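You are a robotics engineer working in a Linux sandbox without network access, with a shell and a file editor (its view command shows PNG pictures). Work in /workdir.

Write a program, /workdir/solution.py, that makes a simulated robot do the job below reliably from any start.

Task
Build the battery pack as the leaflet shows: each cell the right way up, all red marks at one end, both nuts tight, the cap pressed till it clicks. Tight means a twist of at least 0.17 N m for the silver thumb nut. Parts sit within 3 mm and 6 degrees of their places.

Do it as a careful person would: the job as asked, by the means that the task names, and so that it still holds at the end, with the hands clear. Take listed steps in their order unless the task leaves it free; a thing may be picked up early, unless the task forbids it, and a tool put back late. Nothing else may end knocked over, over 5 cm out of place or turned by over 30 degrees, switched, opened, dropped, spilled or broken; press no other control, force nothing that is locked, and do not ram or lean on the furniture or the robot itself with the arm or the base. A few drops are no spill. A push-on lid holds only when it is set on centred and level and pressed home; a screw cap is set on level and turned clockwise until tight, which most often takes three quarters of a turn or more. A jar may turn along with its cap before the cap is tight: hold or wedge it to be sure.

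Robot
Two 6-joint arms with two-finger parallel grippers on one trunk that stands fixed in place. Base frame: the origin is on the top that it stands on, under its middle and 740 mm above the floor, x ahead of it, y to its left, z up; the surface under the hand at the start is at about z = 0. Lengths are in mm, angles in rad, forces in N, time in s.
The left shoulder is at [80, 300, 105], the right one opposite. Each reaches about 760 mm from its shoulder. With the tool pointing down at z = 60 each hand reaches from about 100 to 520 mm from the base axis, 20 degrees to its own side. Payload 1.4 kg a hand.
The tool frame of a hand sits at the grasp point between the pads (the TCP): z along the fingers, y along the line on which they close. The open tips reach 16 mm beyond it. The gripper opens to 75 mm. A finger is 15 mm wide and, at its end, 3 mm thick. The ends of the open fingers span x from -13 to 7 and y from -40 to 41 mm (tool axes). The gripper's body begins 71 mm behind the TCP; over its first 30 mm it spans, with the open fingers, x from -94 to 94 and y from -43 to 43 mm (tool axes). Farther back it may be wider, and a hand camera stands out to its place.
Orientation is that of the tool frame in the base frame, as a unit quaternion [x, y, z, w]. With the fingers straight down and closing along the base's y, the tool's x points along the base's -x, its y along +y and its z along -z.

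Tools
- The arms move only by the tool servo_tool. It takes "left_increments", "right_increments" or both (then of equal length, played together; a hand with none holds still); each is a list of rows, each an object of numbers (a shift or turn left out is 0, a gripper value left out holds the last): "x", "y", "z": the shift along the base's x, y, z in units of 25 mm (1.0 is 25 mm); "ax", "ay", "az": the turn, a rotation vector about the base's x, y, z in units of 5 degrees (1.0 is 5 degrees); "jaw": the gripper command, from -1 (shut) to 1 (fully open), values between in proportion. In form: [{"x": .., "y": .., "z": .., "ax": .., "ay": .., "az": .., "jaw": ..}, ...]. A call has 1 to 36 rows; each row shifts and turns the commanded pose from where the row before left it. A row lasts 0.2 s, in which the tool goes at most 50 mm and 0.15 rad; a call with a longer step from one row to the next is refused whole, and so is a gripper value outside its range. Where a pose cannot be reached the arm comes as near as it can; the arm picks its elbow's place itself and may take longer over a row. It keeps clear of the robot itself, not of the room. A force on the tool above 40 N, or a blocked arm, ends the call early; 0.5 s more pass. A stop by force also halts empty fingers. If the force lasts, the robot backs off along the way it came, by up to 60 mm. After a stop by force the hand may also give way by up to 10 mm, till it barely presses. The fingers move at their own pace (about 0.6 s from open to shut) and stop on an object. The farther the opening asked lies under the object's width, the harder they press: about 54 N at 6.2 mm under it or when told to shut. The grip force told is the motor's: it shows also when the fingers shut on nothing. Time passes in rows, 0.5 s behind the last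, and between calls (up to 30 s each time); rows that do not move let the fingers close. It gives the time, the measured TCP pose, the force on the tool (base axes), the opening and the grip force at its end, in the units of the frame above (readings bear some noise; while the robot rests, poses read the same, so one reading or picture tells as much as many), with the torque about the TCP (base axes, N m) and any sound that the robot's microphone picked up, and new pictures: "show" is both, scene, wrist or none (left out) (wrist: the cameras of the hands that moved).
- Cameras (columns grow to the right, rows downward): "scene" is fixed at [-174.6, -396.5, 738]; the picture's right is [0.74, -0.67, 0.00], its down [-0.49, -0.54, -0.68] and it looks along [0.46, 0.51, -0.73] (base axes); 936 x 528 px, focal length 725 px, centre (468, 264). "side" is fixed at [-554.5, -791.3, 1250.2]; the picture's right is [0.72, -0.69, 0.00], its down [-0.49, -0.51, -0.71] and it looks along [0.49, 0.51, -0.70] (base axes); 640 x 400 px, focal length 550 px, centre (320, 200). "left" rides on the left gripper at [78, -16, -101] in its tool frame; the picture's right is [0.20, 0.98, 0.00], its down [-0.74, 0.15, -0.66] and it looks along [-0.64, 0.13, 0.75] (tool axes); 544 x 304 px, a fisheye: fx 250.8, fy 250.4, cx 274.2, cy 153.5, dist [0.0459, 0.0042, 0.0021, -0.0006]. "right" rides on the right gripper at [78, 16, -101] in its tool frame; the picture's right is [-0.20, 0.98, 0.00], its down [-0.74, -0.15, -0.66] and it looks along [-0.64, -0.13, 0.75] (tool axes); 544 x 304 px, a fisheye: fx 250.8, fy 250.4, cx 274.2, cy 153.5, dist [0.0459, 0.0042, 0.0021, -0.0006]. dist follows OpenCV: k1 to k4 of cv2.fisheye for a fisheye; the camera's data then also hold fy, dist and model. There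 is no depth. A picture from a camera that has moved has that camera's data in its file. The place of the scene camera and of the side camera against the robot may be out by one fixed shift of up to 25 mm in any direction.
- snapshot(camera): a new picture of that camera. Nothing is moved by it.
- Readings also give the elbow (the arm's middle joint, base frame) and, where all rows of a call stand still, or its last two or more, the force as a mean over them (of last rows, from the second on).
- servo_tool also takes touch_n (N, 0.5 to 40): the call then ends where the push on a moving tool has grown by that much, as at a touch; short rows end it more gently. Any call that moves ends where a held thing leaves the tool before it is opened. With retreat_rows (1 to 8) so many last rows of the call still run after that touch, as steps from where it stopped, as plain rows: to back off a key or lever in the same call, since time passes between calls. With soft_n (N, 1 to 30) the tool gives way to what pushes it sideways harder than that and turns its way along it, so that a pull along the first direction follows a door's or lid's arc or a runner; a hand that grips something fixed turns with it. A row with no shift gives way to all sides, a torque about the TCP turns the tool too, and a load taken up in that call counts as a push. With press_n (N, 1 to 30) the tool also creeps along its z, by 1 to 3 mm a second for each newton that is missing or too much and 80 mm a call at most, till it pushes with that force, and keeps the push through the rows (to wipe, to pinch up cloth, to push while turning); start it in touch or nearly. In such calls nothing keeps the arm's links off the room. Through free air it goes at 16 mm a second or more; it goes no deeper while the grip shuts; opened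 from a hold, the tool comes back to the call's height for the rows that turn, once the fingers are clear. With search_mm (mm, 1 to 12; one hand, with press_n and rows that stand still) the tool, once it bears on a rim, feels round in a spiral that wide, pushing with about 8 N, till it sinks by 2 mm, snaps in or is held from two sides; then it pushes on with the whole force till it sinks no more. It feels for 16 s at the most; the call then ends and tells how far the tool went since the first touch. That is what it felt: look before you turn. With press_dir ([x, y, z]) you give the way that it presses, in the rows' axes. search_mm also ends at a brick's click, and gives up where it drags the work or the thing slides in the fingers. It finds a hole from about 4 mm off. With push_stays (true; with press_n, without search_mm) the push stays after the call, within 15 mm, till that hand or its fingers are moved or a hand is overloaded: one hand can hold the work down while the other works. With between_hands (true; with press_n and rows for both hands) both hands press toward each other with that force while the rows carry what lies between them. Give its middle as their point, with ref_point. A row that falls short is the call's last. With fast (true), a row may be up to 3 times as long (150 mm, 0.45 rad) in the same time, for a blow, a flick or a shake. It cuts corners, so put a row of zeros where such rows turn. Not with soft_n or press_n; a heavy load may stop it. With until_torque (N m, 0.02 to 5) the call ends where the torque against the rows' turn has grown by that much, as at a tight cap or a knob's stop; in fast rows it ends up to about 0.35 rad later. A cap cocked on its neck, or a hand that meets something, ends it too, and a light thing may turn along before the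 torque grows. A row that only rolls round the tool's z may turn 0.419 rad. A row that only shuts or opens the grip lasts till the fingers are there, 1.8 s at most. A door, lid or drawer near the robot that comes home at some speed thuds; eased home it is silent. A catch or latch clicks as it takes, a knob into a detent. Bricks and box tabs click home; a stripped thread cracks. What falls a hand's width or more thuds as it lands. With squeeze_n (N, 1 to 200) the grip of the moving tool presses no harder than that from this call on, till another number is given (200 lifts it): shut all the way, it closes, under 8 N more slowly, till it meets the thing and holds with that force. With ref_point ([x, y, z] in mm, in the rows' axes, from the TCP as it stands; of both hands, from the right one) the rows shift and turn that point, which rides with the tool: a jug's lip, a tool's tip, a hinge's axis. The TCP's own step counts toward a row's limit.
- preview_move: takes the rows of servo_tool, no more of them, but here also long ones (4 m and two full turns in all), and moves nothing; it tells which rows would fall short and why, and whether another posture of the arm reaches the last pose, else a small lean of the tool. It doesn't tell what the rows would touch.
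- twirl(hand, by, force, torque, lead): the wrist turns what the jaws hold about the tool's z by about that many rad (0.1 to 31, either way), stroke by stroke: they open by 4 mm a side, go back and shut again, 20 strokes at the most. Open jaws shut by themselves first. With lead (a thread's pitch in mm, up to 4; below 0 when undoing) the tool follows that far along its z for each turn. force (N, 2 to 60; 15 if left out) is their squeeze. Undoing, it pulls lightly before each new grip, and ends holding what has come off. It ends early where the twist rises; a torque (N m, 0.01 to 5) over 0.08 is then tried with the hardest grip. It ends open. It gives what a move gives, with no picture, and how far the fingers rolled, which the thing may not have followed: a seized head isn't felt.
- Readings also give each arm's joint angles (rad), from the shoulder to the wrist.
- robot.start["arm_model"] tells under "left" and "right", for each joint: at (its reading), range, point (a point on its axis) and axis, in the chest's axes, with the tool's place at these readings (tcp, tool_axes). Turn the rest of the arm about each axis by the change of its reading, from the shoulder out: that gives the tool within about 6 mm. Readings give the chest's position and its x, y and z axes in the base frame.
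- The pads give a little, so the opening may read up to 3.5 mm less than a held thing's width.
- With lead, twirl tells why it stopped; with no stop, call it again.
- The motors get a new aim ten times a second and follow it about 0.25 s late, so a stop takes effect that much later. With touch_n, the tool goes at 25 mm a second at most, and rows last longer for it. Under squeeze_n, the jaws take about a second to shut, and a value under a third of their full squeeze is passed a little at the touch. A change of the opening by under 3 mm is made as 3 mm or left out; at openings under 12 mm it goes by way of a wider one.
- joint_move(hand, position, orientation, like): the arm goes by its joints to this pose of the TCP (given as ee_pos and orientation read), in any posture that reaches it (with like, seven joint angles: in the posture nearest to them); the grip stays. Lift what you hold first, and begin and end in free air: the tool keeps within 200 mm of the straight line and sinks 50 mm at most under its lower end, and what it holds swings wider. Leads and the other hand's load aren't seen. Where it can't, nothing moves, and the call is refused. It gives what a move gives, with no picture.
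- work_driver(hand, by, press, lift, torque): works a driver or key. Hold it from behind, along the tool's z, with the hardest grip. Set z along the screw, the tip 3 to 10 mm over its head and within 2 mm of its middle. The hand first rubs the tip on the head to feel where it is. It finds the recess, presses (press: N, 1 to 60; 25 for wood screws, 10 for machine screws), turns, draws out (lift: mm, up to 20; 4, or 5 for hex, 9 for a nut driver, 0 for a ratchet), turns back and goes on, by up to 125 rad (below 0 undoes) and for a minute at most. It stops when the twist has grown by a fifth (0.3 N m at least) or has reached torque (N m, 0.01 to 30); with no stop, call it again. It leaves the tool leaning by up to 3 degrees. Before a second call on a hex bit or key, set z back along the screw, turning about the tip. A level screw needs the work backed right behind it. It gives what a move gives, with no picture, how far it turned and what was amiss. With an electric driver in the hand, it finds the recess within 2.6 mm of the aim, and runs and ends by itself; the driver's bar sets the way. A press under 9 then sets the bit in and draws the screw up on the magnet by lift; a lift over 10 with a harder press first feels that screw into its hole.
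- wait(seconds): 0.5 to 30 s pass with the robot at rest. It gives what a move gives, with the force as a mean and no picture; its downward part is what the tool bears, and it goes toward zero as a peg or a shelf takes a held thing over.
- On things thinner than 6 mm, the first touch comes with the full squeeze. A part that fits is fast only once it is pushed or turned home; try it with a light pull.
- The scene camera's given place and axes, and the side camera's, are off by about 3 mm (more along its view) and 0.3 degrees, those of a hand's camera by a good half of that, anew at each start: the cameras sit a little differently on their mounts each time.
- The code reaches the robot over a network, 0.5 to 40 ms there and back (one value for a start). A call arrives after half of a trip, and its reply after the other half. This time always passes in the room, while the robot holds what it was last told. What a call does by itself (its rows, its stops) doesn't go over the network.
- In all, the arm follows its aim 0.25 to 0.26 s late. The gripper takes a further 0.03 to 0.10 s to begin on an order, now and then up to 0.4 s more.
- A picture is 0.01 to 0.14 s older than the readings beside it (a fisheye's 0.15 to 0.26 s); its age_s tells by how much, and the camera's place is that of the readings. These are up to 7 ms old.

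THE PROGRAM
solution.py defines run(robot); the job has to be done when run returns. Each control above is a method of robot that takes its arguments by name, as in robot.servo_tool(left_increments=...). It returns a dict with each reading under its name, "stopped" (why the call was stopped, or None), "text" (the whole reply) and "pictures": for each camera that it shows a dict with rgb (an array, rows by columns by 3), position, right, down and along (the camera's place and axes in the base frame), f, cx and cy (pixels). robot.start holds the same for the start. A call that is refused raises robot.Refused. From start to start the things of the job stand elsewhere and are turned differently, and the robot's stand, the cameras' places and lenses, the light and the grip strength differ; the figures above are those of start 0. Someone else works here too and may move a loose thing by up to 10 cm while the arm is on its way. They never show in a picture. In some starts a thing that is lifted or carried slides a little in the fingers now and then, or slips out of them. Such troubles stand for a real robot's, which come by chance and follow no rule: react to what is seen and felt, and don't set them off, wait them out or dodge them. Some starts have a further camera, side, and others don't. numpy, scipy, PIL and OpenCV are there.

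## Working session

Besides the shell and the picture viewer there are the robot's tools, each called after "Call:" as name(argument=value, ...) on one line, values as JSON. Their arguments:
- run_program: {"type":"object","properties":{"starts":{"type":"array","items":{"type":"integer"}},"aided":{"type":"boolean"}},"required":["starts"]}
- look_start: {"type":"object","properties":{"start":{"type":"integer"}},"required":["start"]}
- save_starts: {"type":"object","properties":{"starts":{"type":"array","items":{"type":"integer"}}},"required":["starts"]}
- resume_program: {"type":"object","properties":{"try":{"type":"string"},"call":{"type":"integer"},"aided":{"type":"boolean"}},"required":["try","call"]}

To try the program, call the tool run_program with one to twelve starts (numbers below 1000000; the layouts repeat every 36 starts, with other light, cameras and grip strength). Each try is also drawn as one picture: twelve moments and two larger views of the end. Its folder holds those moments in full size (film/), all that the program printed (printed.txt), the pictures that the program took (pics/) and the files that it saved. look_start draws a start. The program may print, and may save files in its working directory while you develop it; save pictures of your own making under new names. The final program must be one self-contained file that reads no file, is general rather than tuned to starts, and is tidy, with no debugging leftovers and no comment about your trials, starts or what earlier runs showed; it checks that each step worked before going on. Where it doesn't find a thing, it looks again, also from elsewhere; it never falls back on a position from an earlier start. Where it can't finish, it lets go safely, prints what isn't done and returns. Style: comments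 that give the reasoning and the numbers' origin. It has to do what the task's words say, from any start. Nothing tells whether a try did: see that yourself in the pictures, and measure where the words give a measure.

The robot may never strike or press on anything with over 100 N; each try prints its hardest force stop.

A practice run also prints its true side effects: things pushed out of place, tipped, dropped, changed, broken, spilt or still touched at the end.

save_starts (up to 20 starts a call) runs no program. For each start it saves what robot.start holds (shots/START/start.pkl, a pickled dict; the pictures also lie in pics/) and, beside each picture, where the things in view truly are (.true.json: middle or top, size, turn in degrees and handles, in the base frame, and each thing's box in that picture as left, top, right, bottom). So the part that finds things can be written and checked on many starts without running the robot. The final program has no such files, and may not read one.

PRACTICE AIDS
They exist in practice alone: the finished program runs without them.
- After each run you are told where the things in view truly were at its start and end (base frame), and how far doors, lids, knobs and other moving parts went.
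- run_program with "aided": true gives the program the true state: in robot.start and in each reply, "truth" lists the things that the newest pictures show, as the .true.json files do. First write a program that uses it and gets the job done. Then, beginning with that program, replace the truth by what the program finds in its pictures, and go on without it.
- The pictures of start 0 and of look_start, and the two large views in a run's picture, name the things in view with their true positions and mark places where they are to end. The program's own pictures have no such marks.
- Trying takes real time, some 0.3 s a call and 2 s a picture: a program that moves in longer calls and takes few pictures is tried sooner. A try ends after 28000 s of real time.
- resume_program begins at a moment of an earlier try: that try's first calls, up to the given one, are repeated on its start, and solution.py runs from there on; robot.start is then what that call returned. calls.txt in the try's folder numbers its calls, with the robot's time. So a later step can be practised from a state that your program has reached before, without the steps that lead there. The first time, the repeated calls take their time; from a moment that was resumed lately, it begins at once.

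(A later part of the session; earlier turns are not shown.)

```bash
cd /workdir && wc -l src/*.py dev/*.py && cat src/10_geometry.py src/20_solids.py
```

```text
   194 src/10_geometry.py
    81 src/20_solids.py
   143 src/30_views.py
   211 src/35_shapes.py
   125 src/40_fit.py
   191 src/45_belief.py
   262 src/50_survey.py
   265 src/60_motion.py
   149 src/70_scene.py
   174 src/80_plan.py
   222 src/85_handle.py
   186 src/87_table.py
   119 src/88_fasten.py
    75 src/90_job.py
     1 dev/all.py
    18 dev/cam.py
    26 dev/d1.py
     7 dev/d2.py
    30 dev/d3.py
    42 dev/dims.py
    23 dev/draw.py
    48 dev/dry.py
    61 dev/edge.py
    10 dev/ex.py
    36 dev/fitcase.py
    30 dev/fitkin.py
    26 dev/geo.py
    65 dev/harness.py
    72 dev/kin.py
  2422 dev/lib.py
    16 dev/map.py
    12 dev/off.py
     1 dev/one.py
    21 dev/ortho.py
    12 dev/plot.py
    22 dev/sf.py
    10 dev/sub.py
    21 dev/t1.py
    17 dev/t2.py
    29 dev/t3.py
    16 dev/t4.py
    11 dev/t5.py
    15 dev/t6.py
    10 dev/t7.py
    18 dev/why.py
    18 dev/x1.py
    18 dev/x2.py
    13 dev/x3.py
    20 dev/x4.py
    16 dev/x5.py
    33 dev/x6.py
    13 dev/xrun.py
  5676 total
import copy
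import functools
import itertools

import cv2
import numpy as np
from scipy.spatial import ConvexHull
from scipy.spatial.transform import Rotation

RNG = np.random.default_rng(0)
DEG = np.pi / 180
HANDS = ("left", "right")
SIDE = {"left": 1, "right": -1}
OTHER = {"left": "right", "right": "left"}


# ------------------------------------------------------------------ poses
# A pose is a 4 x 4 matrix, in mm. A twist is a shift and a rotation vector.

def rot(vector):
    return cv2.Rodrigues(np.asarray(vector, float))[0]


def rotvec(M):
    return Rotation.from_matrix(M[:3, :3]).as_rotvec()


def pose(R=np.eye(3), p=(0, 0, 0)):
    M = np.eye(4)
    M[:3, :3], M[:3, 3] = R, p
    return M


def shift(x=0, y=0, z=0):
    return pose(p=(x, y, z))


def turn(x=0, y=0, z=0):
    return pose(rot((x, y, z)))


def inv(M):
    return pose(M[:3, :3].T, -M[:3, :3].T @ M[:3, 3])


def carry(M, points):
    return np.asarray(points) @ M[:3, :3].T + M[:3, 3]


def exp(twist):
    return pose(rot(twist[3:]), twist[:3])


def log(M):
    return np.r_[M[:3, 3], rotvec(M)]


def skew(v):
    return np.array([[0, -v[2], v[1]], [v[2], 0, -v[0]], [-v[1], v[0], 0]])


def adjoint(M):
    """Takes a small twist in the axes of M to those that M is given in."""
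    A = np.zeros((6, 6))
    A[:3, :3] = A[3:, 3:] = M[:3, :3]
    A[:3, 3:] = skew(M[:3, 3]) @ M[:3, :3]
    return A


def spread(*sigmas):
    """A twist's covariance from its scatter in mm and degrees."""
    return np.diag((np.array(sigmas) * (1, 1, 1, DEG, DEG, DEG)) ** 2)


def spread_at(M, *sigmas):
    """The same for a scatter about another point and along its axes."""
    return adjoint(M) @ spread(*sigmas) @ adjoint(M).T


def blend(A, B, t):
    return pose(rot(t * rotvec(B @ inv(A))) @ A[:3, :3], A[:3, 3] + t * (B[:3, 3] - A[:3, 3]))


def unit(v):
    return v / (np.linalg.norm(v, axis=-1, keepdims=True) + 1e-12)


def heading(M):
    return np.arctan2(M[1, 0], M[0, 0])


def tilt(M):
    return np.arccos(np.clip(M[2, 2], -1, 1))


def grid(*axes):
    return np.stack(np.meshgrid(*axes, indexing="ij"), -1).reshape(-1, len(axes)).astype(float)


# -------------------------------------------------------------- kinematics
# Link lengths and joint ranges are those of robot.start["arm_model"]. The
# joints are base, shoulder, elbow, wrist pitch, wrist yaw and roll.

Q_LOW = np.array([-2.5, -1.536, -1.536, -1.536, -1.536, -2.06])
Q_HIGH = np.array([2.5, 2.06, 1.483, 1.536, 1.536, 2.06])
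JOINT_AXIS = (2, 1, 1, 1, 2, 0)
LINK_SHIFT = ((0, 0, 0), (20, 0, 0), (0, 0, 264), (245, 0, 60), (74, 0, 0), (0, 0, 0))
TOOL = pose(rot((0, np.pi / 2, 0)), (166.3, 0, -44))
DOWN = turn(y=np.pi)


def arm_base(hand):
    return np.array([60, 300 * SIDE[hand], 105.0])


def link_poses(q, hand):
    """The six links' poses and, last, the tool's."""
    M, out = pose(p=arm_base(hand)), []
    for angle, axis, step in zip(q, JOINT_AXIS, LINK_SHIFT):
        M = M @ pose(rot(np.eye(3)[axis] * angle), step)
        out.append(M)
    return out + [M @ TOOL]


def fk(q, hand):
    return link_poses(q, hand)[-1]


def ik(M, hand):
    """Joints for one tool pose or a stack of them, elbow up; NaN out of reach."""
    R = M[..., :3, :3]
    wrist = M[..., :3, 3] - R @ np.array([44, 0, 166.3]) - arm_base(hand)
    base = np.arctan2(wrist[..., 1], wrist[..., 0])
    c, s = np.cos(base), np.sin(base)
    ahead = c * R[..., 0, 2] + s * R[..., 1, 2]
    yaw = np.arcsin(np.clip(c * R[..., 1, 2] - s * R[..., 0, 2], -1, 1))
    pitch = (np.arctan2(-R[..., 2, 2], ahead) + np.pi / 2) % (2 * np.pi) - np.pi / 2
    u = np.hypot(wrist[..., 0], wrist[..., 1]) - 20 - 74 * np.cos(pitch)
    v = wrist[..., 2] + 74 * np.sin(pitch)
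    upper, fore = 264, np.hypot(245, 60)
    cosine = (u * u + v * v - upper ** 2 - fore ** 2) / (2 * upper * fore)
    bend = np.arccos(np.where(np.abs(cosine) < 0.985, cosine, np.nan))
    shoulder = np.arctan2(u, v) - np.arctan2(fore * np.sin(bend), upper + fore * np.cos(bend))
    elbow = bend - np.arctan2(245, 60)
    up = np.stack([c * np.sin(pitch), s * np.sin(pitch), np.cos(pitch)], -1)
    roll = np.arctan2((up * R[..., :, 1]).sum(-1), -(up * R[..., :, 0]).sum(-1))
    return np.stack([base, shoulder, elbow, pitch - shoulder - elbow, yaw, roll], -1)


def joint_room(q):
    """How far the nearest joint stop is, in rad; negative if there is no such posture."""
    return np.nan_to_num(np.minimum(q - Q_LOW, Q_HIGH - q).min(-1), nan=-1)


# The robot stops a hand that comes near its own arm. These balls (tool axes: x, y, z, radius), kept off the
# axes of upper arm and base, give that limit within about 10 mm, as preview_move tells it.
HAND_BALLS = np.array([(0, 40, -15, 60), (0, -40, -15, 60), (-45, 38, -65, 78), (-45, -38, -65, 78), (81, 0, -116, 68)])


def own_gap(M, q, hand):
    """How far the hand is from that limit, for one tool pose and its joints or stacks of them."""
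    balls = HAND_BALLS[:, :3] @ np.swapaxes(M[..., :3, :3], -1, -2) + M[..., None, :3, 3] - arm_base(hand)
    out = np.stack([np.cos(q[..., :1]), np.sin(q[..., :1]), 0 * q[..., :1]], -1)
    upper = np.sin(q[..., 1:2, None]) * out + np.cos(q[..., 1:2, None]) * (0, 0, 1)
    along = np.clip(((balls - 20 * out) * upper).sum(-1, keepdims=True), 0, 264)
    to_arm = np.linalg.norm(balls - 20 * out - along * upper, axis=-1)
    to_base = np.linalg.norm(balls - np.clip(balls, (0, 0, -76), 0), axis=-1) - 8
    return np.nan_to_num((np.minimum(to_arm, to_base) - HAND_BALLS[:, 3]).min(-1), nan=-99)


def joint_twists(q, hand):
    """The twist of the tool, in its own axes, for a unit turn of each joint."""
    *links, tool = link_poses(q, hand)
    return np.stack([adjoint(inv(tool) @ L)[:, 3 + axis] for L, axis in zip(links, JOINT_AXIS)], 1)


# Rough centres of mass (mm, link axes) and masses (kg): they only give the sag its shape.
LINK_MASSES = ((1, (0, 0, 132), 1.2), (2, (120, 0, 50), 1.0), (3, (55, 0, 30), 0.45),
               (4, (10, 0, 0), 0.4), (5, (85, 0, -10), 0.7))


def gravity_torques(q, hand):
    links, torque = link_poses(q, hand), np.zeros(6)
    for k, centre, mass in LINK_MASSES:
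        at = carry(links[k], centre)
        for j in range(1, k + 1):
            arm, axis = at - links[j][:3, 3], links[j][:3, JOINT_AXIS[j]]
            torque[j] += 0.00981 * mass * (arm[0] * axis[1] - arm[1] * axis[0])
    return torque


def read_pose(reply, hand):
    return pose(Rotation.from_quat(reply[hand + "_orientation"]).as_matrix(), reply[hand + "_ee_pos"])

# ------------------------------------------------------------------ solids

class Solid:
    """A convex body: it blocks sight lines and is kept clear of."""

    def __init__(self, corners):
        self.corners = np.asarray(corners, float)
        self.planes = np.unique(ConvexHull(self.corners).equations.round(6), axis=0)
        self.centre = (self.corners.min(0) + self.corners.max(0)) / 2
        self.radius = np.linalg.norm(self.corners - self.centre, axis=1).max()

    def distance(self, points):
        """Negative inside; outside, a lower bound on the distance."""
        return (points @ self.planes[:, :3].T + self.planes[:, 3]).max(-1)

    def blocks(self, eye, points, grow=0.0):
        a = self.planes[:, :3] @ eye + self.planes[:, 3] - grow
        b = points @ self.planes[:, :3].T + self.planes[:, 3] - grow
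        t = a / np.where(np.abs(a - b) < 1e-9, 1e-9, a - b)
        enter = np.where((a > 0) & (b <= 0), t, 0).max(1)
        leave = np.where((a <= 0) & (b > 0), t, 1).min(1)
        return (enter < leave) & ~((a > 0) & (b > 0)).any(1)

    def skin(self, step):
        """Points all over the surface, about a step apart."""
        out = []
        for a, b, c in self.corners[ConvexHull(self.corners).simplices]:
            n = int(max(np.linalg.norm(b - a), np.linalg.norm(c - a), np.linalg.norm(c - b)) / step) + 1
            w = grid(range(n + 1), range(n + 1)) / n
            w = w[w.sum(1) < 1.001]
            out.append(a + w[:, :1] * (b - a) + w[:, 1:] * (c - a))
        out = np.concatenate(out)
        return out[np.unique(np.round(out / (0.8 * step)), axis=0, return_index=True)[1]]


def cuboid(xs, ys, zs):
    return Solid(grid(xs, ys, zs))


def prism(x, y, r, zs, sides=10):
    angles = np.arange(sides) * 2 * np.pi / sides
    return Solid([(x + r * np.cos(a), y + r * np.sin(a), z) for a in angles for z in zs])


def hidden(eye, points, bodies, grow=0.0):
    """Which points the bodies, pairs of a pose and a solid, hide from the eye."""
    out = np.zeros(len(points), bool)
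    rays = points - eye
    for M, solid in bodies:
        to = carry(M, solid.centre) - eye
        along = np.clip(rays @ to / (rays * rays).sum(1), 0, 1)
        near = ~out & (np.linalg.norm(along[:, None] * rays - to, axis=1) < solid.radius + grow + 1)
        if near.any():
            back = inv(M)
            out[near] = solid.blocks(carry(back, eye), carry(back, points[near]), grow)
    return out


# Cuts through a finger as the cameras show it: z, least x, greatest x and thickness, in tool axes.
TIP = 16
FINGER_CUTS = ((TIP, -9, 6, 3), (0, -22, 6, 6), (-20, -42, 4, 13), (-40, -72, 2, 25), (-58, -94, 0, 28))
FINGERS = [(side, Solid([(x, side * y, z) for z, *xs, thick in cuts for x in xs for y in (0, thick)]))
           for side in (1, -1) for cuts in zip(FINGER_CUTS, FINGER_CUTS[1:])]
HAND_BODY = [cuboid((-90, -3), (-45, 45), (-110, -60)), prism(-44, 0, 32, (-175, -110)),
             cuboid((-20, 75), (-22, 22), (-126, -98))]
CAMERA_BOX = {hand: cuboid((66, 104), np.array([-22, 22]) - 16 * SIDE[hand], (-126, -82)) for hand in HANDS}
# Boxes round the links, by link number and in link axes.
ARM_BODY = ((0, cuboid((-40, 54), (-44, 44), (-105, 36))), (1, cuboid((-36, 36), (-42, 42), (-30, 300))),
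            (2, cuboid((-35, 275), (-36, 36), (-30, 92))), (3, cuboid((-30, 105), (-40, 40), (-35, 75))))


def hand_solids(hand, width, camera=True):
    """Poses in tool axes and solids of a gripper opened to this width."""
    body = HAND_BODY + [CAMERA_BOX[hand]] if camera else HAND_BODY[:2]
    return [(shift(y=side * width / 2), s) for side, s in FINGERS] + [(np.eye(4), s) for s in body]


def arm_solids(q, hand, width, camera=True):
    links = link_poses(q, hand)
    return ([(links[k], s) for k, s in ARM_BODY]
            + [(links[-1] @ M, s) for M, s in hand_solids(hand, width, camera)])
```

```bash
cd /workdir && cat src/60_motion.py src/70_scene.py
```

```text
# ------------------------------------------------------------------ motion

ROW_TIME = 0.2
ROW_SHIFT, ROW_TURN = 46, 0.14          # just under what a row may do
FULL_OPEN = 75


class Stuck(Exception):
    """A move or a step cannot go on as it was planned."""


class Lost(Stuck):
    """A part is not where it was believed to be."""


def gap(bodies, points, limit=20.0):
    """The least distance from the bodies to the points, up to a limit."""
    for M, solid in bodies:
        off = points - carry(M, solid.centre)
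        near = points[np.einsum("ij,ij->i", off, off) < (solid.radius + max(limit, 0)) ** 2]
        if len(near):
            limit = min(limit, solid.distance((near - M[:3, 3]) @ M[:3, :3]).min())
    return limit


ARM_SKINS = {solid: solid.skin(9) for solid in
             [s for _, s in FINGERS + list(ARM_BODY)] + HAND_BODY + list(CAMERA_BOX.values())}

# The robot's mast stands on a foot at the origin and leans back by 23 degrees.
MAST = np.concatenate([prism(0, 0, 58, (0, 60), 16).skin(8),
                       carry(shift(z=60) @ turn(y=-23 * DEG), prism(0, 0, 30, (0, 500)).skin(14))])


class Room:
    """What one arm has to keep clear of; the other arm as it stands, or in the posture `beside`."""

    def __init__(self, arms, hand, but=(), beside=None):
        belief, other = arms.belief, OTHER[hand]
        self.hand = hand
        clouds = [carry(belief.where(t), t.shape.skin) for t in belief.things if t not in (*but, *belief.family(hand))]
        near = arm_solids(belief.true_joints(other) if beside is None else beside, other, arms.width(other))
        near.append((link_poses(belief.true_joints(hand), hand)[0], ARM_BODY[0][1]))
        clouds += [carry(M, ARM_SKINS[solid]) for M, solid in near] + [MAST]
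        land = np.c_[MAP_XY[::2, ::2].reshape(-1, 2), arms.ground[::2, ::2].ravel()]
        self.wood = land[land[:, 2] == WOOD_TOP]
        self.hard = np.concatenate(clouds + [land[(land[:, 2] > 0) & (land[:, 2] != WOOD_TOP)]])

    def clearance(self, q, width, load=(), wood=False):
        """The room left round the arm at true joints q; the fingertips may reach the table."""
        bodies = arm_solids(q, self.hand, width)[2:]
        tool = fk(q, self.hand)
        points = self.wood if wood else self.hard
        points = points[np.abs(points[:, :2] - tool[:2, 3]).max(1) < 330]
        tips = [b for b in bodies if b[1].corners[:, 2].max() == TIP]
        bulk = [b for b in bodies if b[1].corners[:, 2].max() != TIP]
        lowest = min(carry(M, solid.corners)[:, 2].min() for M, solid in bulk)
        # Far from the fingertips the shapes and their places are less sure, hence the 2 mm.
        return gap(tips + [(tool @ M, solid) for M, solid in load], points, min(gap(bulk, points), lowest + 4) - 2)


def backed(tool, by, up=EZ):
    """A tool pose drawn back upward, but in the plane of its fingers."""
    y = tool[..., :3, 1]
    out = tool.copy()
    out[..., :3, 3] += by * unit(up - (y @ up)[..., None] * y)
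    return out


def row(a, b):
    step = np.r_[(b - a)[:3, 3] / 25, rotvec(b @ inv(a)) / (5 * DEG)]
    return dict(zip(("x", "y", "z", "ax", "ay", "az"), step.tolist()))


def jaw(width):
    return float(np.clip(2 * width / FULL_OPEN - 1, -1, 1))


def eased(count):
    """Fractions of a way for so many rows, gentle at both ends."""
    t = np.arange(1, count + 1) / count
    return 0.35 * t + 0.65 * (0.5 - 0.5 * np.cos(np.pi * t))


class Arms:
    """Moves the two arms, to true poses, and keeps the belief in step with the readings."""

    def __init__(self, robot):
        self.robot, self.reply = robot, robot.start
        self.belief = Belief(robot.start)
        self.aims = {hand: read_pose(robot.start, hand) for hand in HANDS}      # where the rows have left off
        self.ground = np.zeros(MAP_XY.shape[:2])
        self.grasps = {}        # each hand's width as it last shut on a part
        self.failures = 0       # in the step at hand

    def width(self, hand):
        return self.reply[hand + "_gripper_width"]

    def held(self, hand):
        return next((t for t in self.belief.things if t.parent == hand), None)

    def load(self, hand):
        thing = self.held(hand)
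        return [(thing.pose, solid) for solid in thing.shape.solids] if thing else []

    def call(self, tool, **arguments):
        try:
            self.reply = getattr(self.robot, tool)(**arguments)
        except self.robot.Refused as refusal:
            raise Stuck(f"{tool} was refused: {refusal}") from refusal
        self.belief.follow({hand: read_joints(self.reply, hand) for hand in HANDS})
        for hand, thing in zip(HANDS, map(self.held, HANDS)):
            if thing and self.width(hand) < self.grasps[hand] / 2:
                self.aims = {h: read_pose(self.reply, h) for h in HANDS}
                self.belief.hand_to(thing, None, spread(20, 20, 20, 9, 9, 9))
                self.belief.forget(thing)
                raise Lost(f"the {thing.kind} slipped from the fingers")
        return self.reply

    def balks(self, hand, poses, width):
        """Asks the robot whether it would stop the hand for its own body at true poses, or 5 mm nearer to it."""
        nearer = shift(*5 * unit(arm_base(hand) - poses[0, :3, 3])[:2])
        goals = np.array([q - self.belief.error(hand, q) for q in ik(nearer @ poses[::-1], hand)])
        path = [self.aims[hand]] + [fk(q, hand) for q in [*np.linspace(self.belief.joints[hand], goals[0], 9), *goals]]
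        rows = [dict(row(a, b), jaw=jaw(width)) for a, b in zip(path, path[1:])]
        try:
            return "robot's body" in self.robot.preview_move(**{hand + "_increments": rows})["text"]
        except self.robot.Refused:
            return True

    def play(self, paths, widths=None, **options):
        """Runs poses, as the readings would give them, as rows. Returns why it stopped early, or None."""
        count = max(map(len, paths.values()))
        for first in range(0, count, 36):
            arguments = {}
            for hand, path in paths.items():
                rows = arguments[hand + "_increments"] = []
                for M in (list(path) + [path[-1]] * (count - len(path)))[first:first + 36]:
                    rows.append(row(self.aims[hand], M))
                    self.aims[hand] = M
                if hand in (widths or {}):
                    rows[0]["jaw"] = jaw(widths[hand])
            reply = self.call("servo_tool", **arguments, **options)
            short = "out of reach" in reply["text"]
            for hand in paths:
                if reply["stopped"] or short or "press_n" in options or "soft_n" in options:
                    self.aims[hand] = read_pose(reply, hand)
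            if reply["stopped"] or short:
                return reply["stopped"] or "out of reach"
        return None

    def as_read(self, hand, M):
        """The joint readings at which the tool truly has this pose."""
        q = ik(M, hand)
        if joint_room(q) < -0.06:
            raise Stuck("a pose is out of reach")
        return q - self.belief.error(hand, q)

    def joint_rows(self, hand, postures, pace=1.0):
        knots = np.array([ik(self.aims[hand], hand)] + list(postures))
        knots[0] = self.belief.joints[hand] if np.isnan(knots[0]).any() else knots[0]
        fine = np.concatenate([np.linspace(a, b, 12, endpoint=False) for a, b in zip(knots, knots[1:])] + [knots[-1:]])
        poses = [fk(q, hand) for q in fine]
        effort = np.cumsum([0] + [max(np.linalg.norm((b - a)[:3, 3]) / ROW_SHIFT,
                                      np.linalg.norm(rotvec(b @ inv(a))) / ROW_TURN, 1e-6)
                                  for a, b in zip(poses, poses[1:])])
        at = effort[-1] * eased(int(1.42 * effort[-1] / pace) + 2)
        return [fk(q, hand) for q in np.stack([np.interp(at, effort, column) for column in fine.T], 1)]

    def route(self, hand, goal, width):
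        """True postures that lead to a goal posture with room to spare."""
        room, start, load = Room(self, hand), self.belief.true_joints(hand), self.load(hand)

        def clear(q):
            low = min([carry(fk(q, hand) @ M, s.corners)[:, 2].min() for M, s in load] + [fk(q, hand)[2, 3] - TIP])
            return min(room.clearance(q, width, load), low - WOOD_TOP + 12, own_gap(fk(q, hand), q, hand))

        def tightest(way, floor):
            least = 20
            for a, b in zip([start] + way, way):
                for q in np.linspace(a, b, int(np.abs(b - a) @ (24, 22, 20, 12, 10, 6)) + 2)[1:]:
                    # Near its ends a way need have no more room than they have.
                    ends = [c - 1.5 + 12 * np.abs(q - end).max() for end, c in ((start, first), (goal, last))]
                    least = min(least, clear(q) - min(12, *ends))
                    if least < floor:
                        return least
            return least

        def raised(q, by):
            return np.clip(q - by * np.array([0, 0.55, 0.45, 0, 0, 0]), Q_LOW + 0.15, Q_HIGH - 0.25)

        def drawn(q):
            back = ik(backed(fk(q, hand), 45), hand)
            return back if joint_room(back) > 0.05 else raised(q, 0.15)

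        first, last = clear(start), clear(goal)
        ways = [[goal], [drawn(start), drawn(goal), goal]] + [
            [raised(start, a), raised(goal, b), goal] for a, b in ((0.15, 0.15), (0.35, 0.35), (0.35, 0), (0, 0.35), (0.6, 0.6))]
        ways.append([drawn(start), raised(drawn(start), 0.25), raised(drawn(goal), 0.25), drawn(goal), goal])
        best, best_way = -np.inf, None
        for i in range(100):
            if i < len(ways):
                way = ways[i]
            else:       # none of the plain ways will do, so the best one is bent at random
                vias = best_way[:-1] or np.linspace(start, goal, 4)[1:3]
                way = [raised(q + RNG.normal(0, RNG.choice((0.04, 0.1, 0.25)), 6), 0) for q in vias] + [goal]
            # With the wrist over the base, the robot would swing the arm round the other way.
            if all(np.linalg.norm((link_poses(q, hand)[4][:3, 3] - arm_base(hand))[:2]) > 60 for q in way[:-1]):
                best, best_way = max((best, best_way), (tightest(way, best), way), key=lambda b: b[0])
            if best >= (-1 if i < len(ways) - 1 else -4):
                break
        if best < -7:
            raise Stuck("there is no free way for the arm")
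        return best_way

    def travel(self, hand, goal, width=None):
        """Goes through free air to a true pose or posture."""
        goal = ik(goal, hand) if goal.ndim == 2 else goal
        if joint_room(goal) < -0.06:
            raise Stuck("a pose is out of reach")
        for _ in range(3):
            way = self.route(hand, goal, max(self.width(hand), width or 0))
            postures = [np.clip(q - self.belief.error(hand, q), Q_LOW + 0.01, Q_HIGH - 0.01) for q in way]
            stop = self.play({hand: self.joint_rows(hand, postures)}, None if width is None else {hand: width})
            if stop != "out of reach":
                break
        if stop:
            raise Stuck(f"the {hand} arm stopped on its way: {stop}")

    def line(self, hand, goal, speed):
        """Rows straight from where the rows left off to a pose in reading terms, at so many mm a second."""
        start = self.aims[hand]
        count = max(np.linalg.norm((goal - start)[:3, 3]) / (speed * ROW_TIME),
                    1.5 * np.linalg.norm(rotvec(goal @ inv(start))) / ROW_TURN)
        return [blend(start, goal, t) for t in eased(int(count) + 1)]

    def glide(self, hand, goal, speed=70, width=None, **options):
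        """Goes straight to a true pose. Returns why it stopped early, or None."""
        rows = self.line(hand, fk(self.as_read(hand, goal), hand), speed)
        return self.play({hand: rows}, None if width is None else {hand: width}, **options)

    def settle(self, hand, goal, tolerance=1.0, tries=5, reach=20):
        """Friction leaves the tool a millimetre or two off. Small steps work that off, sideways above all,
        for the held part or else the fingertips, out to `reach` from their middle."""
        held = self.held(hand)
        tip = np.array([0, 0, TIP]) if held is None else held.pose[:3, 3]
        for _ in range(tries):
            now = self.belief.where(hand)
            off, turned = carry(now, tip) - carry(goal, tip), rotvec(now @ inv(goal))
            if np.linalg.norm(off[:2]) + reach * abs(turned[2]) < tolerance and abs(off[2]) < max(tolerance, 1.3):
                return True
            step = self.aims[hand] @ exp(0.7 * log(inv(now) @ goal))
            if joint_room(ik(step, hand)) < 0.005 or self.play({hand: [step]}):
                break
        return False

    def jaws(self, hand, width, **options):
        self.play({hand: [self.aims[hand]] * 2}, {hand: width}, **options)
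        return self.width(hand)

    def look(self, *hands):
        self.play({hand: [self.aims[hand]] for hand in hands}, show="wrist")
        views = [View(self.reply, hand) for hand in hands]
        for view in views:
            self.belief.aim(view)
        return views
# ----------------------------------------------------------- looking round

def parked(hand):
    return np.array([0.25 * SIDE[hand], -0.35, 0.1, 1.4, 0, 0])


def survey_postures(hand):
    """With the wrist bent so, the camera looks straight down from some 360 mm, past the shut fingers."""
    for bend, bases in ((-1, (10, 35, 62, -15, -42)), (1, (-62, -35, -10, 15, 42))):
        for i, base in enumerate(bases):
            shoulder, elbow = ((0.25, -0.2), (-0.1, 0.2))[i % 2]
            yield np.array([base * DEG, shoulder, elbow, 1.45, 0.72 * bend, 1.6 * bend + 0.2 * SIDE[hand]])


class Scene(Arms):
    """Adds the finding of the parts."""

    def __init__(self, robot):
        super().__init__(robot)
        self.bare = self.ground == 0
        self.refuted = []       # kinds and places where a close look showed nothing
        self.missing = dict.fromkeys(COUNTS, 0)     # how often a kind was sought in vain

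    @property
    def case(self):
        return next((t for t in self.belief.things if t.kind == "case"), None)

    def loose(self, kind=None):
        return [t for t in self.belief.things if t.parent is None and t.kind != "case" and kind in (None, t.kind)]

    def seated(self):
        return sorted((t for t in self.belief.things if t.place), key=lambda t: t.pose[2, 3])

    def top(self):
        """What shows best where the pack stands: the topmost of case, frame, board and cover."""
        return ([self.case] + [t for t in self.seated() if t.kind in SLABS])[-1]

    def astray(self, thing):
        """Whether a loose part lies on the pack."""
        x, y, z = middle(thing.kind, inv(self.belief.where(self.case)) @ self.belief.where(thing))
        return abs(x) < LONG[1] + 5 and abs(y) < WIDE[1] + 5 and z > 20

    def see(self, hand, *things):
        """Takes a picture and finds these things in it. Says of each whether it showed."""
        view, = self.look(hand)
        return [self.find(view, thing) for thing in things]

    def find(self, view, thing):
        belief = self.belief
        if thing.parent in HANDS:       # it may have slid or swung between the pads
            pads = inv(thing.pose) @ shift(z=TIP - 4)
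            slacks = [spread_at(pads, k, 0.3, k, 1, 2.5 * k, 1) for k in (3, 8)]
            belief.shake(thing, spread_at(pads, 0.15, 0.03, 0.15, 0.05, 0.5, 0.05))
        elif thing.parent is None:      # it may have been pushed along the table
            slacks = [spread_at(pose(belief.where(thing)[:3, :3].T), k, k, 1, 1, 1, k) for k in (4, 13)]
        else:                           # it may be caught above its seat
            slacks = [spread(1.5, 1.5, k, 4, 4, 3) for k in (3, 9)]
        if thing is not self.case:
            return belief.observe(view, thing, slacks=slacks).good
        # Of the case and the part on top of it, the one that shows more edges leads.
        belief.aim(view)
        shown, top = False, self.top()
        edges = {t: len(Trace(view, t.shape, belief.where(t), belief.bodies(but=[t])).s) for t in (thing, top)}
        for part in sorted(edges, key=edges.get, reverse=True):
            shown |= belief.observe(view, part, mover=thing, slacks=() if shown or edges[part] < 40 else slacks).good
        # Cells hide much of the case, but show its place as well.
        cells = [t for t in self.seated() if t.kind == "cell" and top is thing and edges[thing] < 70]
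        return sum([belief.observe(view, cell, 0.6).good for cell in cells]) > 2 or shown

    def both(self, postures):
        stop = self.play({hand: self.joint_rows(hand, [postures[hand]]) for hand in HANDS}, dict.fromkeys(HANDS, 0))
        if stop:
            raise Stuck(f"the arms stopped while looking round: {stop}")

    def look_round(self):
        """Pictures of the whole table; each further time from other places."""
        belief, views, high, swing = self.belief, [], np.array([0.2, -0.35, 1.45, 0, 0]), np.zeros(6)
        if belief.white:
            swing[0] = RNG.uniform(-0.15, 0.15)
            for hand in HANDS:
                self.travel(hand, np.r_[0, high])
        else:
            self.both({hand: np.r_[belief.joints[hand][0], high] for hand in HANDS})
        for postures in zip(*map(survey_postures, HANDS)):
            self.both(dict(zip(HANDS, postures + swing)))
            views += self.look(*HANDS)
        self.both({hand: parked(hand) for hand in HANDS})
        if belief.white:
            calibrate(views, copy.deepcopy(belief))
        else:
            belief.white = {hand: table_colour([v for v in views if v.hand == hand]) for hand in HANDS}
            calibrate(views, belief)
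        return views

    def doubt(self, kind, M):
        """Other kits have parts much like the nuts and the cap, so those have to fit well at first."""
        again = sum(k == kind and np.linalg.norm(at - M[:2, 3]) < 15 for k, at in self.refuted)
        return {"nut": 0.66, "cap": 0.57}.get(kind, 0.36) * 0.85 ** self.missing[kind] + 0.06 * again ** 2

    def find_pack(self, mosaics):
        """Looks for the pack's red marks near where it stood, in case it has been moved."""
        belief, top = self.belief, self.top()
        old, rise = belief.where(self.case), inv(belief.where(self.case)) @ belief.where(top)
        marks = {"board": 84, "cover": 93}.get(top.kind, CASE_TOP)
        near = np.linalg.norm(MAP_XY - old[:2, 3], axis=-1) < 170
        clues = (("red", marks, MARKS, boxes((-68, -52, -8, 8)), 0.5),)
        best = 0.4, None
        for k, M in enumerate([old] + [M for _, M in candidates(mosaics, 360, clues, 10, near)]):
            others = [(M @ t.pose, solid) for t in self.seated() if t is not top for solid in t.shape.solids]
            fit = Fit(best_views(mosaics.views, M, 4), top.shape, M @ rise, spread(3, 3, 3, 1.5, 1.5, 4), others, 1.2)
            best = max(best, (fit.quality + 0.08 * (k == 0), fit.pose @ inv(rise)), key=lambda b: b[0])
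        note('pack', round(best[0], 2), None if best[1] is None else log(inv(old) @ best[1]).round(2))
        if best[1] is None:
            raise Lost("the pack is not to be seen")
        belief.reset(self.case, None, best[1], spread(3, 3, 4, 4, 4, 3))

    def survey(self):
        """Looks over the whole table and finds the pack and all loose parts anew."""
        belief = self.belief
        mosaics = Mosaics(self.look_round())
        for thing in self.loose():
            if not self.astray(thing):
                belief.forget(thing)
        if self.case and self.case.parent is None:
            self.find_pack(mosaics)
        wanted = {kind: n - sum(t.kind == kind for t in belief.things) for kind, n in COUNTS.items()}
        for kind, M, merit in detect(mosaics, wanted, belief.bodies(), self.doubt):
            note('found', kind, M[:3, 3].round(), round(heading(M) / DEG), round(tilt(M) / DEG), round(merit, 2))
            belief.add(kind, M, spread(3, 3, 4, 4, 4, 3))
        if not self.case:
            self.missing["case"] += 1
            raise Lost("the case is not to be seen")
        if self.case.parent is None:
            belief.rest(self.case, 0, 0.2, 0.1)
        self.ground = terrain(mosaics.views, belief.bodies())
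        # What lies under a raised part is not known, and the robot's feet look like the table.
        bare = ((self.ground == 0) & IN_REACH & (np.linalg.norm(MAP_XY, axis=-1) > 66)).astype(np.uint8)
        for corners in ([carry(belief.where(t), t.shape.corners) for t in self.loose() if belief.where(t)[2, 3] > 4.5]
                        + [arm_base(hand) + grid((-70, 60), (-110, 110), (0,)) for hand in HANDS]):
            fill(bare, corners, 0)
        self.bare = bare > 0
        # The large parts, of known size, tell the arms' errors better than specks can.
        large = [self.top()] + self.loose("frame") + self.loose("cover")
        for view in mosaics.views:
            belief.follow(view.joints)
            for thing in large:
                if view in best_views(mosaics.views, belief.where(thing), 6):
                    belief.observe(view, thing, 0.6)
        belief.follow({hand: read_joints(self.reply, hand) for hand in HANDS})
```

```bash
cd /workdir && cat src/80_plan.py
```

```text
# ---------------------------------------------------------------- planning

class Grip:
    """A way to hold a part: the tool's pose in the part's axes and the width between the pads."""

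    def __init__(self, tool, width, spare, cost):
        self.tool, self.width, self.cost = tool, width, cost
        self.open = min(width + 2 * spare, FULL_OPEN)


PITCHES = (0, 8, 16, 24, 32, 42, -12, -24)      # degrees; above 0 the fingers lean away from the camera
ROUND = range(0, 360, 15)
ACROSS, ALONG = (0, 180), (90, 270)


def grips(z, width, headings, offsets=(0,), pitches=PITCHES, spare=7, base=np.eye(4), cost=0.0):
    """Grips from above whose fingertips, 15 mm wide, end at height z."""
    return [Grip(base @ shift(x, 0, z + 7 * abs(np.sin(p * DEG))) @ turn(z=h * DEG) @ turn(y=-p * DEG) @ DOWN
                 @ shift(x=1.5, z=-TIP), width, spare, cost + (p / 30) ** 2 + (x / 40) ** 2)
            for x in offsets for h in headings for p in pitches]


SLAB_OFFSETS = (0, 14, -14, 28, -28, 42, -42)
GRIPS = {
    "case": grips(19, 58, ACROSS, (0, 14, -14, 28, -28), spare=9) + grips(25, 58, ACROSS, (0, 14, -14), (0, -8), 9, cost=1),
    "panel": grips(30, 2, ACROSS, (0, 14, -14, 26, -26), spare=9),
    "cell": grips(CELL_HALF - 14, 18, ROUND),
    "frame": grips(-1, 58, ACROSS, SLAB_OFFSETS, spare=9),
    "board": grips(-2, 58, ACROSS, SLAB_OFFSETS, spare=9),
    "cover": grips(1, 58, ACROSS, SLAB_OFFSETS, spare=9),
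    "red plate": grips(4, 33.4, ACROSS) + grips(4, 15, ALONG),
    "black plate": grips(4, 33.4, ACROSS) + grips(4, 15, ALONG),
    "blue plate": grips(4, 33.4, ACROSS) + grips(4, 39, ALONG),
    "nut": grips(3, 23.5, ROUND, spare=6),
    "cap": grips(4, 13, ACROSS) + grips(4, 21.4, ALONG, cost=0.5),
}
# The pack is held by one end, the hand leaning far out, clear of the hand that turns the other end's nut.
HOLDS = {end: [grip for z in (14, 8) for heading, pitches in ((90 + 90 * end, (46, 42, 54)), (90 - 90 * end, (-44, -54)))
               for grip in grips(z, 58, (heading,), (60 * end,), pitches, 9)] for end in (1, -1)}
FLIP = turn(x=np.pi)
# Cells are held at the red end (1) or the other (-1). A lying one is taken beyond the cradle's rails.
END_GRIPS = {1: GRIPS["cell"], -1: grips(CELL_HALF - 14, 18, ROUND, base=FLIP)}
SIDE_GRIPS = {end: grips(-3.5, 18, ACROSS, (30 * end,), base=inv(LYING)) for end in (1, -1)}


def grips_on(kind, M):
    """The grips that a part offers as it lies."""
    if kind != "cell":
        return GRIPS[kind]
    return SIDE_GRIPS[1] + SIDE_GRIPS[-1] if abs(M[2, 2]) < 0.7 else END_GRIPS[np.sign(M[2, 2])]


def likenesses(kind):
    """The turns about its z after which a part is the same."""
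    return [turn(z=a * DEG) for a in {"cell": ROUND, "nut": ROUND, "case": (0,), "board": (0,), "cover": (0,)}
            .get(kind, ACROSS)]


class Place:
    """Where a part belongs in the case. Heights are those of its underside, over the table."""

    def __init__(self, kind, x, y, seat, entry, above, flipped=False, release=None):
        self.kind, self.x, self.y, self.flipped = kind, x, y, flipped
        self.seat, self.entry, self.above = seat, entry, above
        self.release = seat if release is None else release

    def pose(self, z):
        M = shift(self.x, self.y, z + (CELL_HALF if self.kind == "cell" else 0))
        return M @ FLIP if self.flipped else M


# The leaflet's steps 2 to 10, in order. Rows of cells count from the case's red end.
PLACES = ([Place("panel", 0, y, 12, CASE_TOP, 66) for y in (SLOT_Y, -SLOT_Y)]
          + [Place("cell", x, y, 4.5, CASE_TOP, 74, flipped=x in (-12, 36), release=21) for x, y in CELL_HOLES]
          + [Place("frame", 0, 0, 63, STUD_TOP, 110)]
          + [Place(kind, x, 0, 69.3, 73, 90) for kind, x in (("red plate", -36), ("blue plate", 0), ("black plate", 36))]
          + [Place("board", 0, 0, 81.2, STUD_TOP, 110), Place("cover", 0, 0, 84.5, STUD_TOP, 110)]
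          + [Place("nut", x, 0, 93, STUD_TOP, 110, release=99) for x in STUDS]
          + [Place("cap", PLUG_X, 0, 93, 102, 110)])


def strain(poses, hand):
    """A cost for tool poses near the joints' stops or the arm's own body; infinite beyond them."""
    q = ik(poses, hand)
    room, own = joint_room(q), own_gap(poses, q, hand)
    return np.where((room > 0.05) & (own > -20), 2 * ramp(room, 0.25, 0.05) ** 2 + 4 * ramp(own, 30, -20) ** 2, np.inf)


def site_cost(poses):
    """A hand can roll all round while pointing down only 140 to 370 mm from its base. So the pack is best
    built between the arms, with one end toward each, and out of the way of the mast."""
    centre, axis = poses[..., :2, 3], poses[..., :2, 0] * np.sign(poses[..., 1:2, 0])
    cost = 6 * ramp(np.abs(poses[..., 0, 0]), 0.3, 0.9) + 8 * ramp(centre[..., 0], 230, 150)
    for hand in HANDS:
        to = centre - arm_base(hand)[:2]
        stud = np.linalg.norm(to + SIDE[hand] * STUDS[1] * axis, axis=-1)
        cost += 6 * (ramp(stud, 335, 400) + ramp(stud, 210, 140) + 2 * ramp(np.linalg.norm(to, axis=-1), 385, 520))
        holds = [np.where(end * poses[..., 1, 0] * SIDE[hand] > 0, strain(poses @ HOLDS[end][0].tool, hand), 9)
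                 for end in HOLDS]
        cost += 1.5 * np.min(holds, 0)
    return cost


class Planner:
    """Rates poses of a hand that handles a thing. The other arm is parked, or `beside` it as it takes it."""

    def __init__(self, arms, hand, thing, beside=None):
        self.arms, self.hand, self.thing, self.known = arms, hand, thing, {}
        self.whim = min(arms.failures, 3)       # after a failure, chance helps to choose another grip
        family = arms.belief.family(thing)
        self.skin = np.concatenate([carry(np.eye(4) if t is thing else t.pose, t.shape.skin) for t in family])
        self.room = Room(arms, hand, family, parked(OTHER[hand]))
        self.taking = self.room if beside is None else Room(arms, hand, family, beside)
        self.mount, self.blockers = arms.belief.mount(hand), arms.belief.bodies(but=family)

    def blindness(self, poses, source):
        """A cost for other parts that would hide the thing from the hand's camera."""
        points = carry(source, self.skin[::len(self.skin) // 30 + 1]) + 2 * EZ
        return 8 * ramp(np.mean([hidden((M @ self.mount)[:3, 3], points, self.blockers) for M in poses]), 0.3, 0.8)

    def crowding(self, poses, width, taking=True):
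        """A cost for too little room round the hand; infinite where it would hit something."""
        key = (np.round(poses, 1).tobytes(), width)
            room, postures = self.taking if taking else self.room, ik(poses, self.hand)
            hard = min(room.clearance(q, width) for q in postures)
            if hard > -0.5 and own_gap(poses, postures, self.hand).min() < 35 and self.arms.balks(self.hand, poses, width):
                hard = -1
            soft = room.clearance(postures[0], width, wood=True) if taking and hard > -0.5 else 9
            self.known[key] = 3 * ramp(hard, 7, 0) ** 2 + 2 * ramp(soft, 3, -3) if hard > -0.5 else np.inf

    def fits(self, grip):
        """Whether the part itself leaves room for the hand's body."""
        return gap([(grip.tool @ M, s) for M, s in hand_solids(self.hand, grip.width)[len(FINGERS):]], self.skin) > 4

    def put_down(self, grip, ways, bound=np.inf, prices=0):
        """The cheapest of some ways, each a stack of the part's poses from its place up: cost, number."""
        poses = ways @ grip.tool
        costs, best = strain(poses, self.hand).max(1) + prices, (bound, None)
        for i in np.argsort(costs):
            if costs[i] >= best[0]:
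                break
            best = min(best, (costs[i] + self.crowding(poses[i], grip.width + 6, False), i), key=lambda b: b[0])
        return best

    def serves(self, choices, ways):
        """The least cost of putting a cell in, however it came into the hand."""
        return min(grip.cost + self.put_down(grip, ways)[0] for grip in choices[:len(PITCHES)])

    def carry(self, choices, source, ways=None, bound=np.inf, up=EZ, prices=0):
        """The cheapest grip with which the part can be taken and put down: cost, grip."""
        tools = source @ np.array([grip.tool for grip in choices])
        picks = np.stack([backed(tools, by, up) for by in (0, 15, LIFT)], 1)
        first = strain(picks, self.hand).max(1) + [grip.cost for grip in choices]
        first += RNG.uniform(0, self.whim, len(first))
        least = first.copy()
        for i in np.nonzero(np.isfinite(first))[0] if ways is not None else ():
            least[i] += (strain(ways @ choices[i].tool, self.hand).max(1) + prices).min()
        best = bound, None
        for i in np.argsort(least):
            if least[i] >= best[0]:
                break
            if self.fits(choices[i]):
                cost = first[i] + self.blindness(picks[i, 1:], source)
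                cost += self.crowding(picks[i], choices[i].open) if cost < best[0] else 0
                if ways is not None and cost < best[0]:
                    more, way = self.put_down(choices[i], ways, best[0] - cost, prices)
                    cost += np.inf if way is None else more
                best = min(best, (cost, choices[i]), key=lambda b: b[0])
        return best


LIFT = 42       # clear of racks and stands, and far enough off to see a part whole
```

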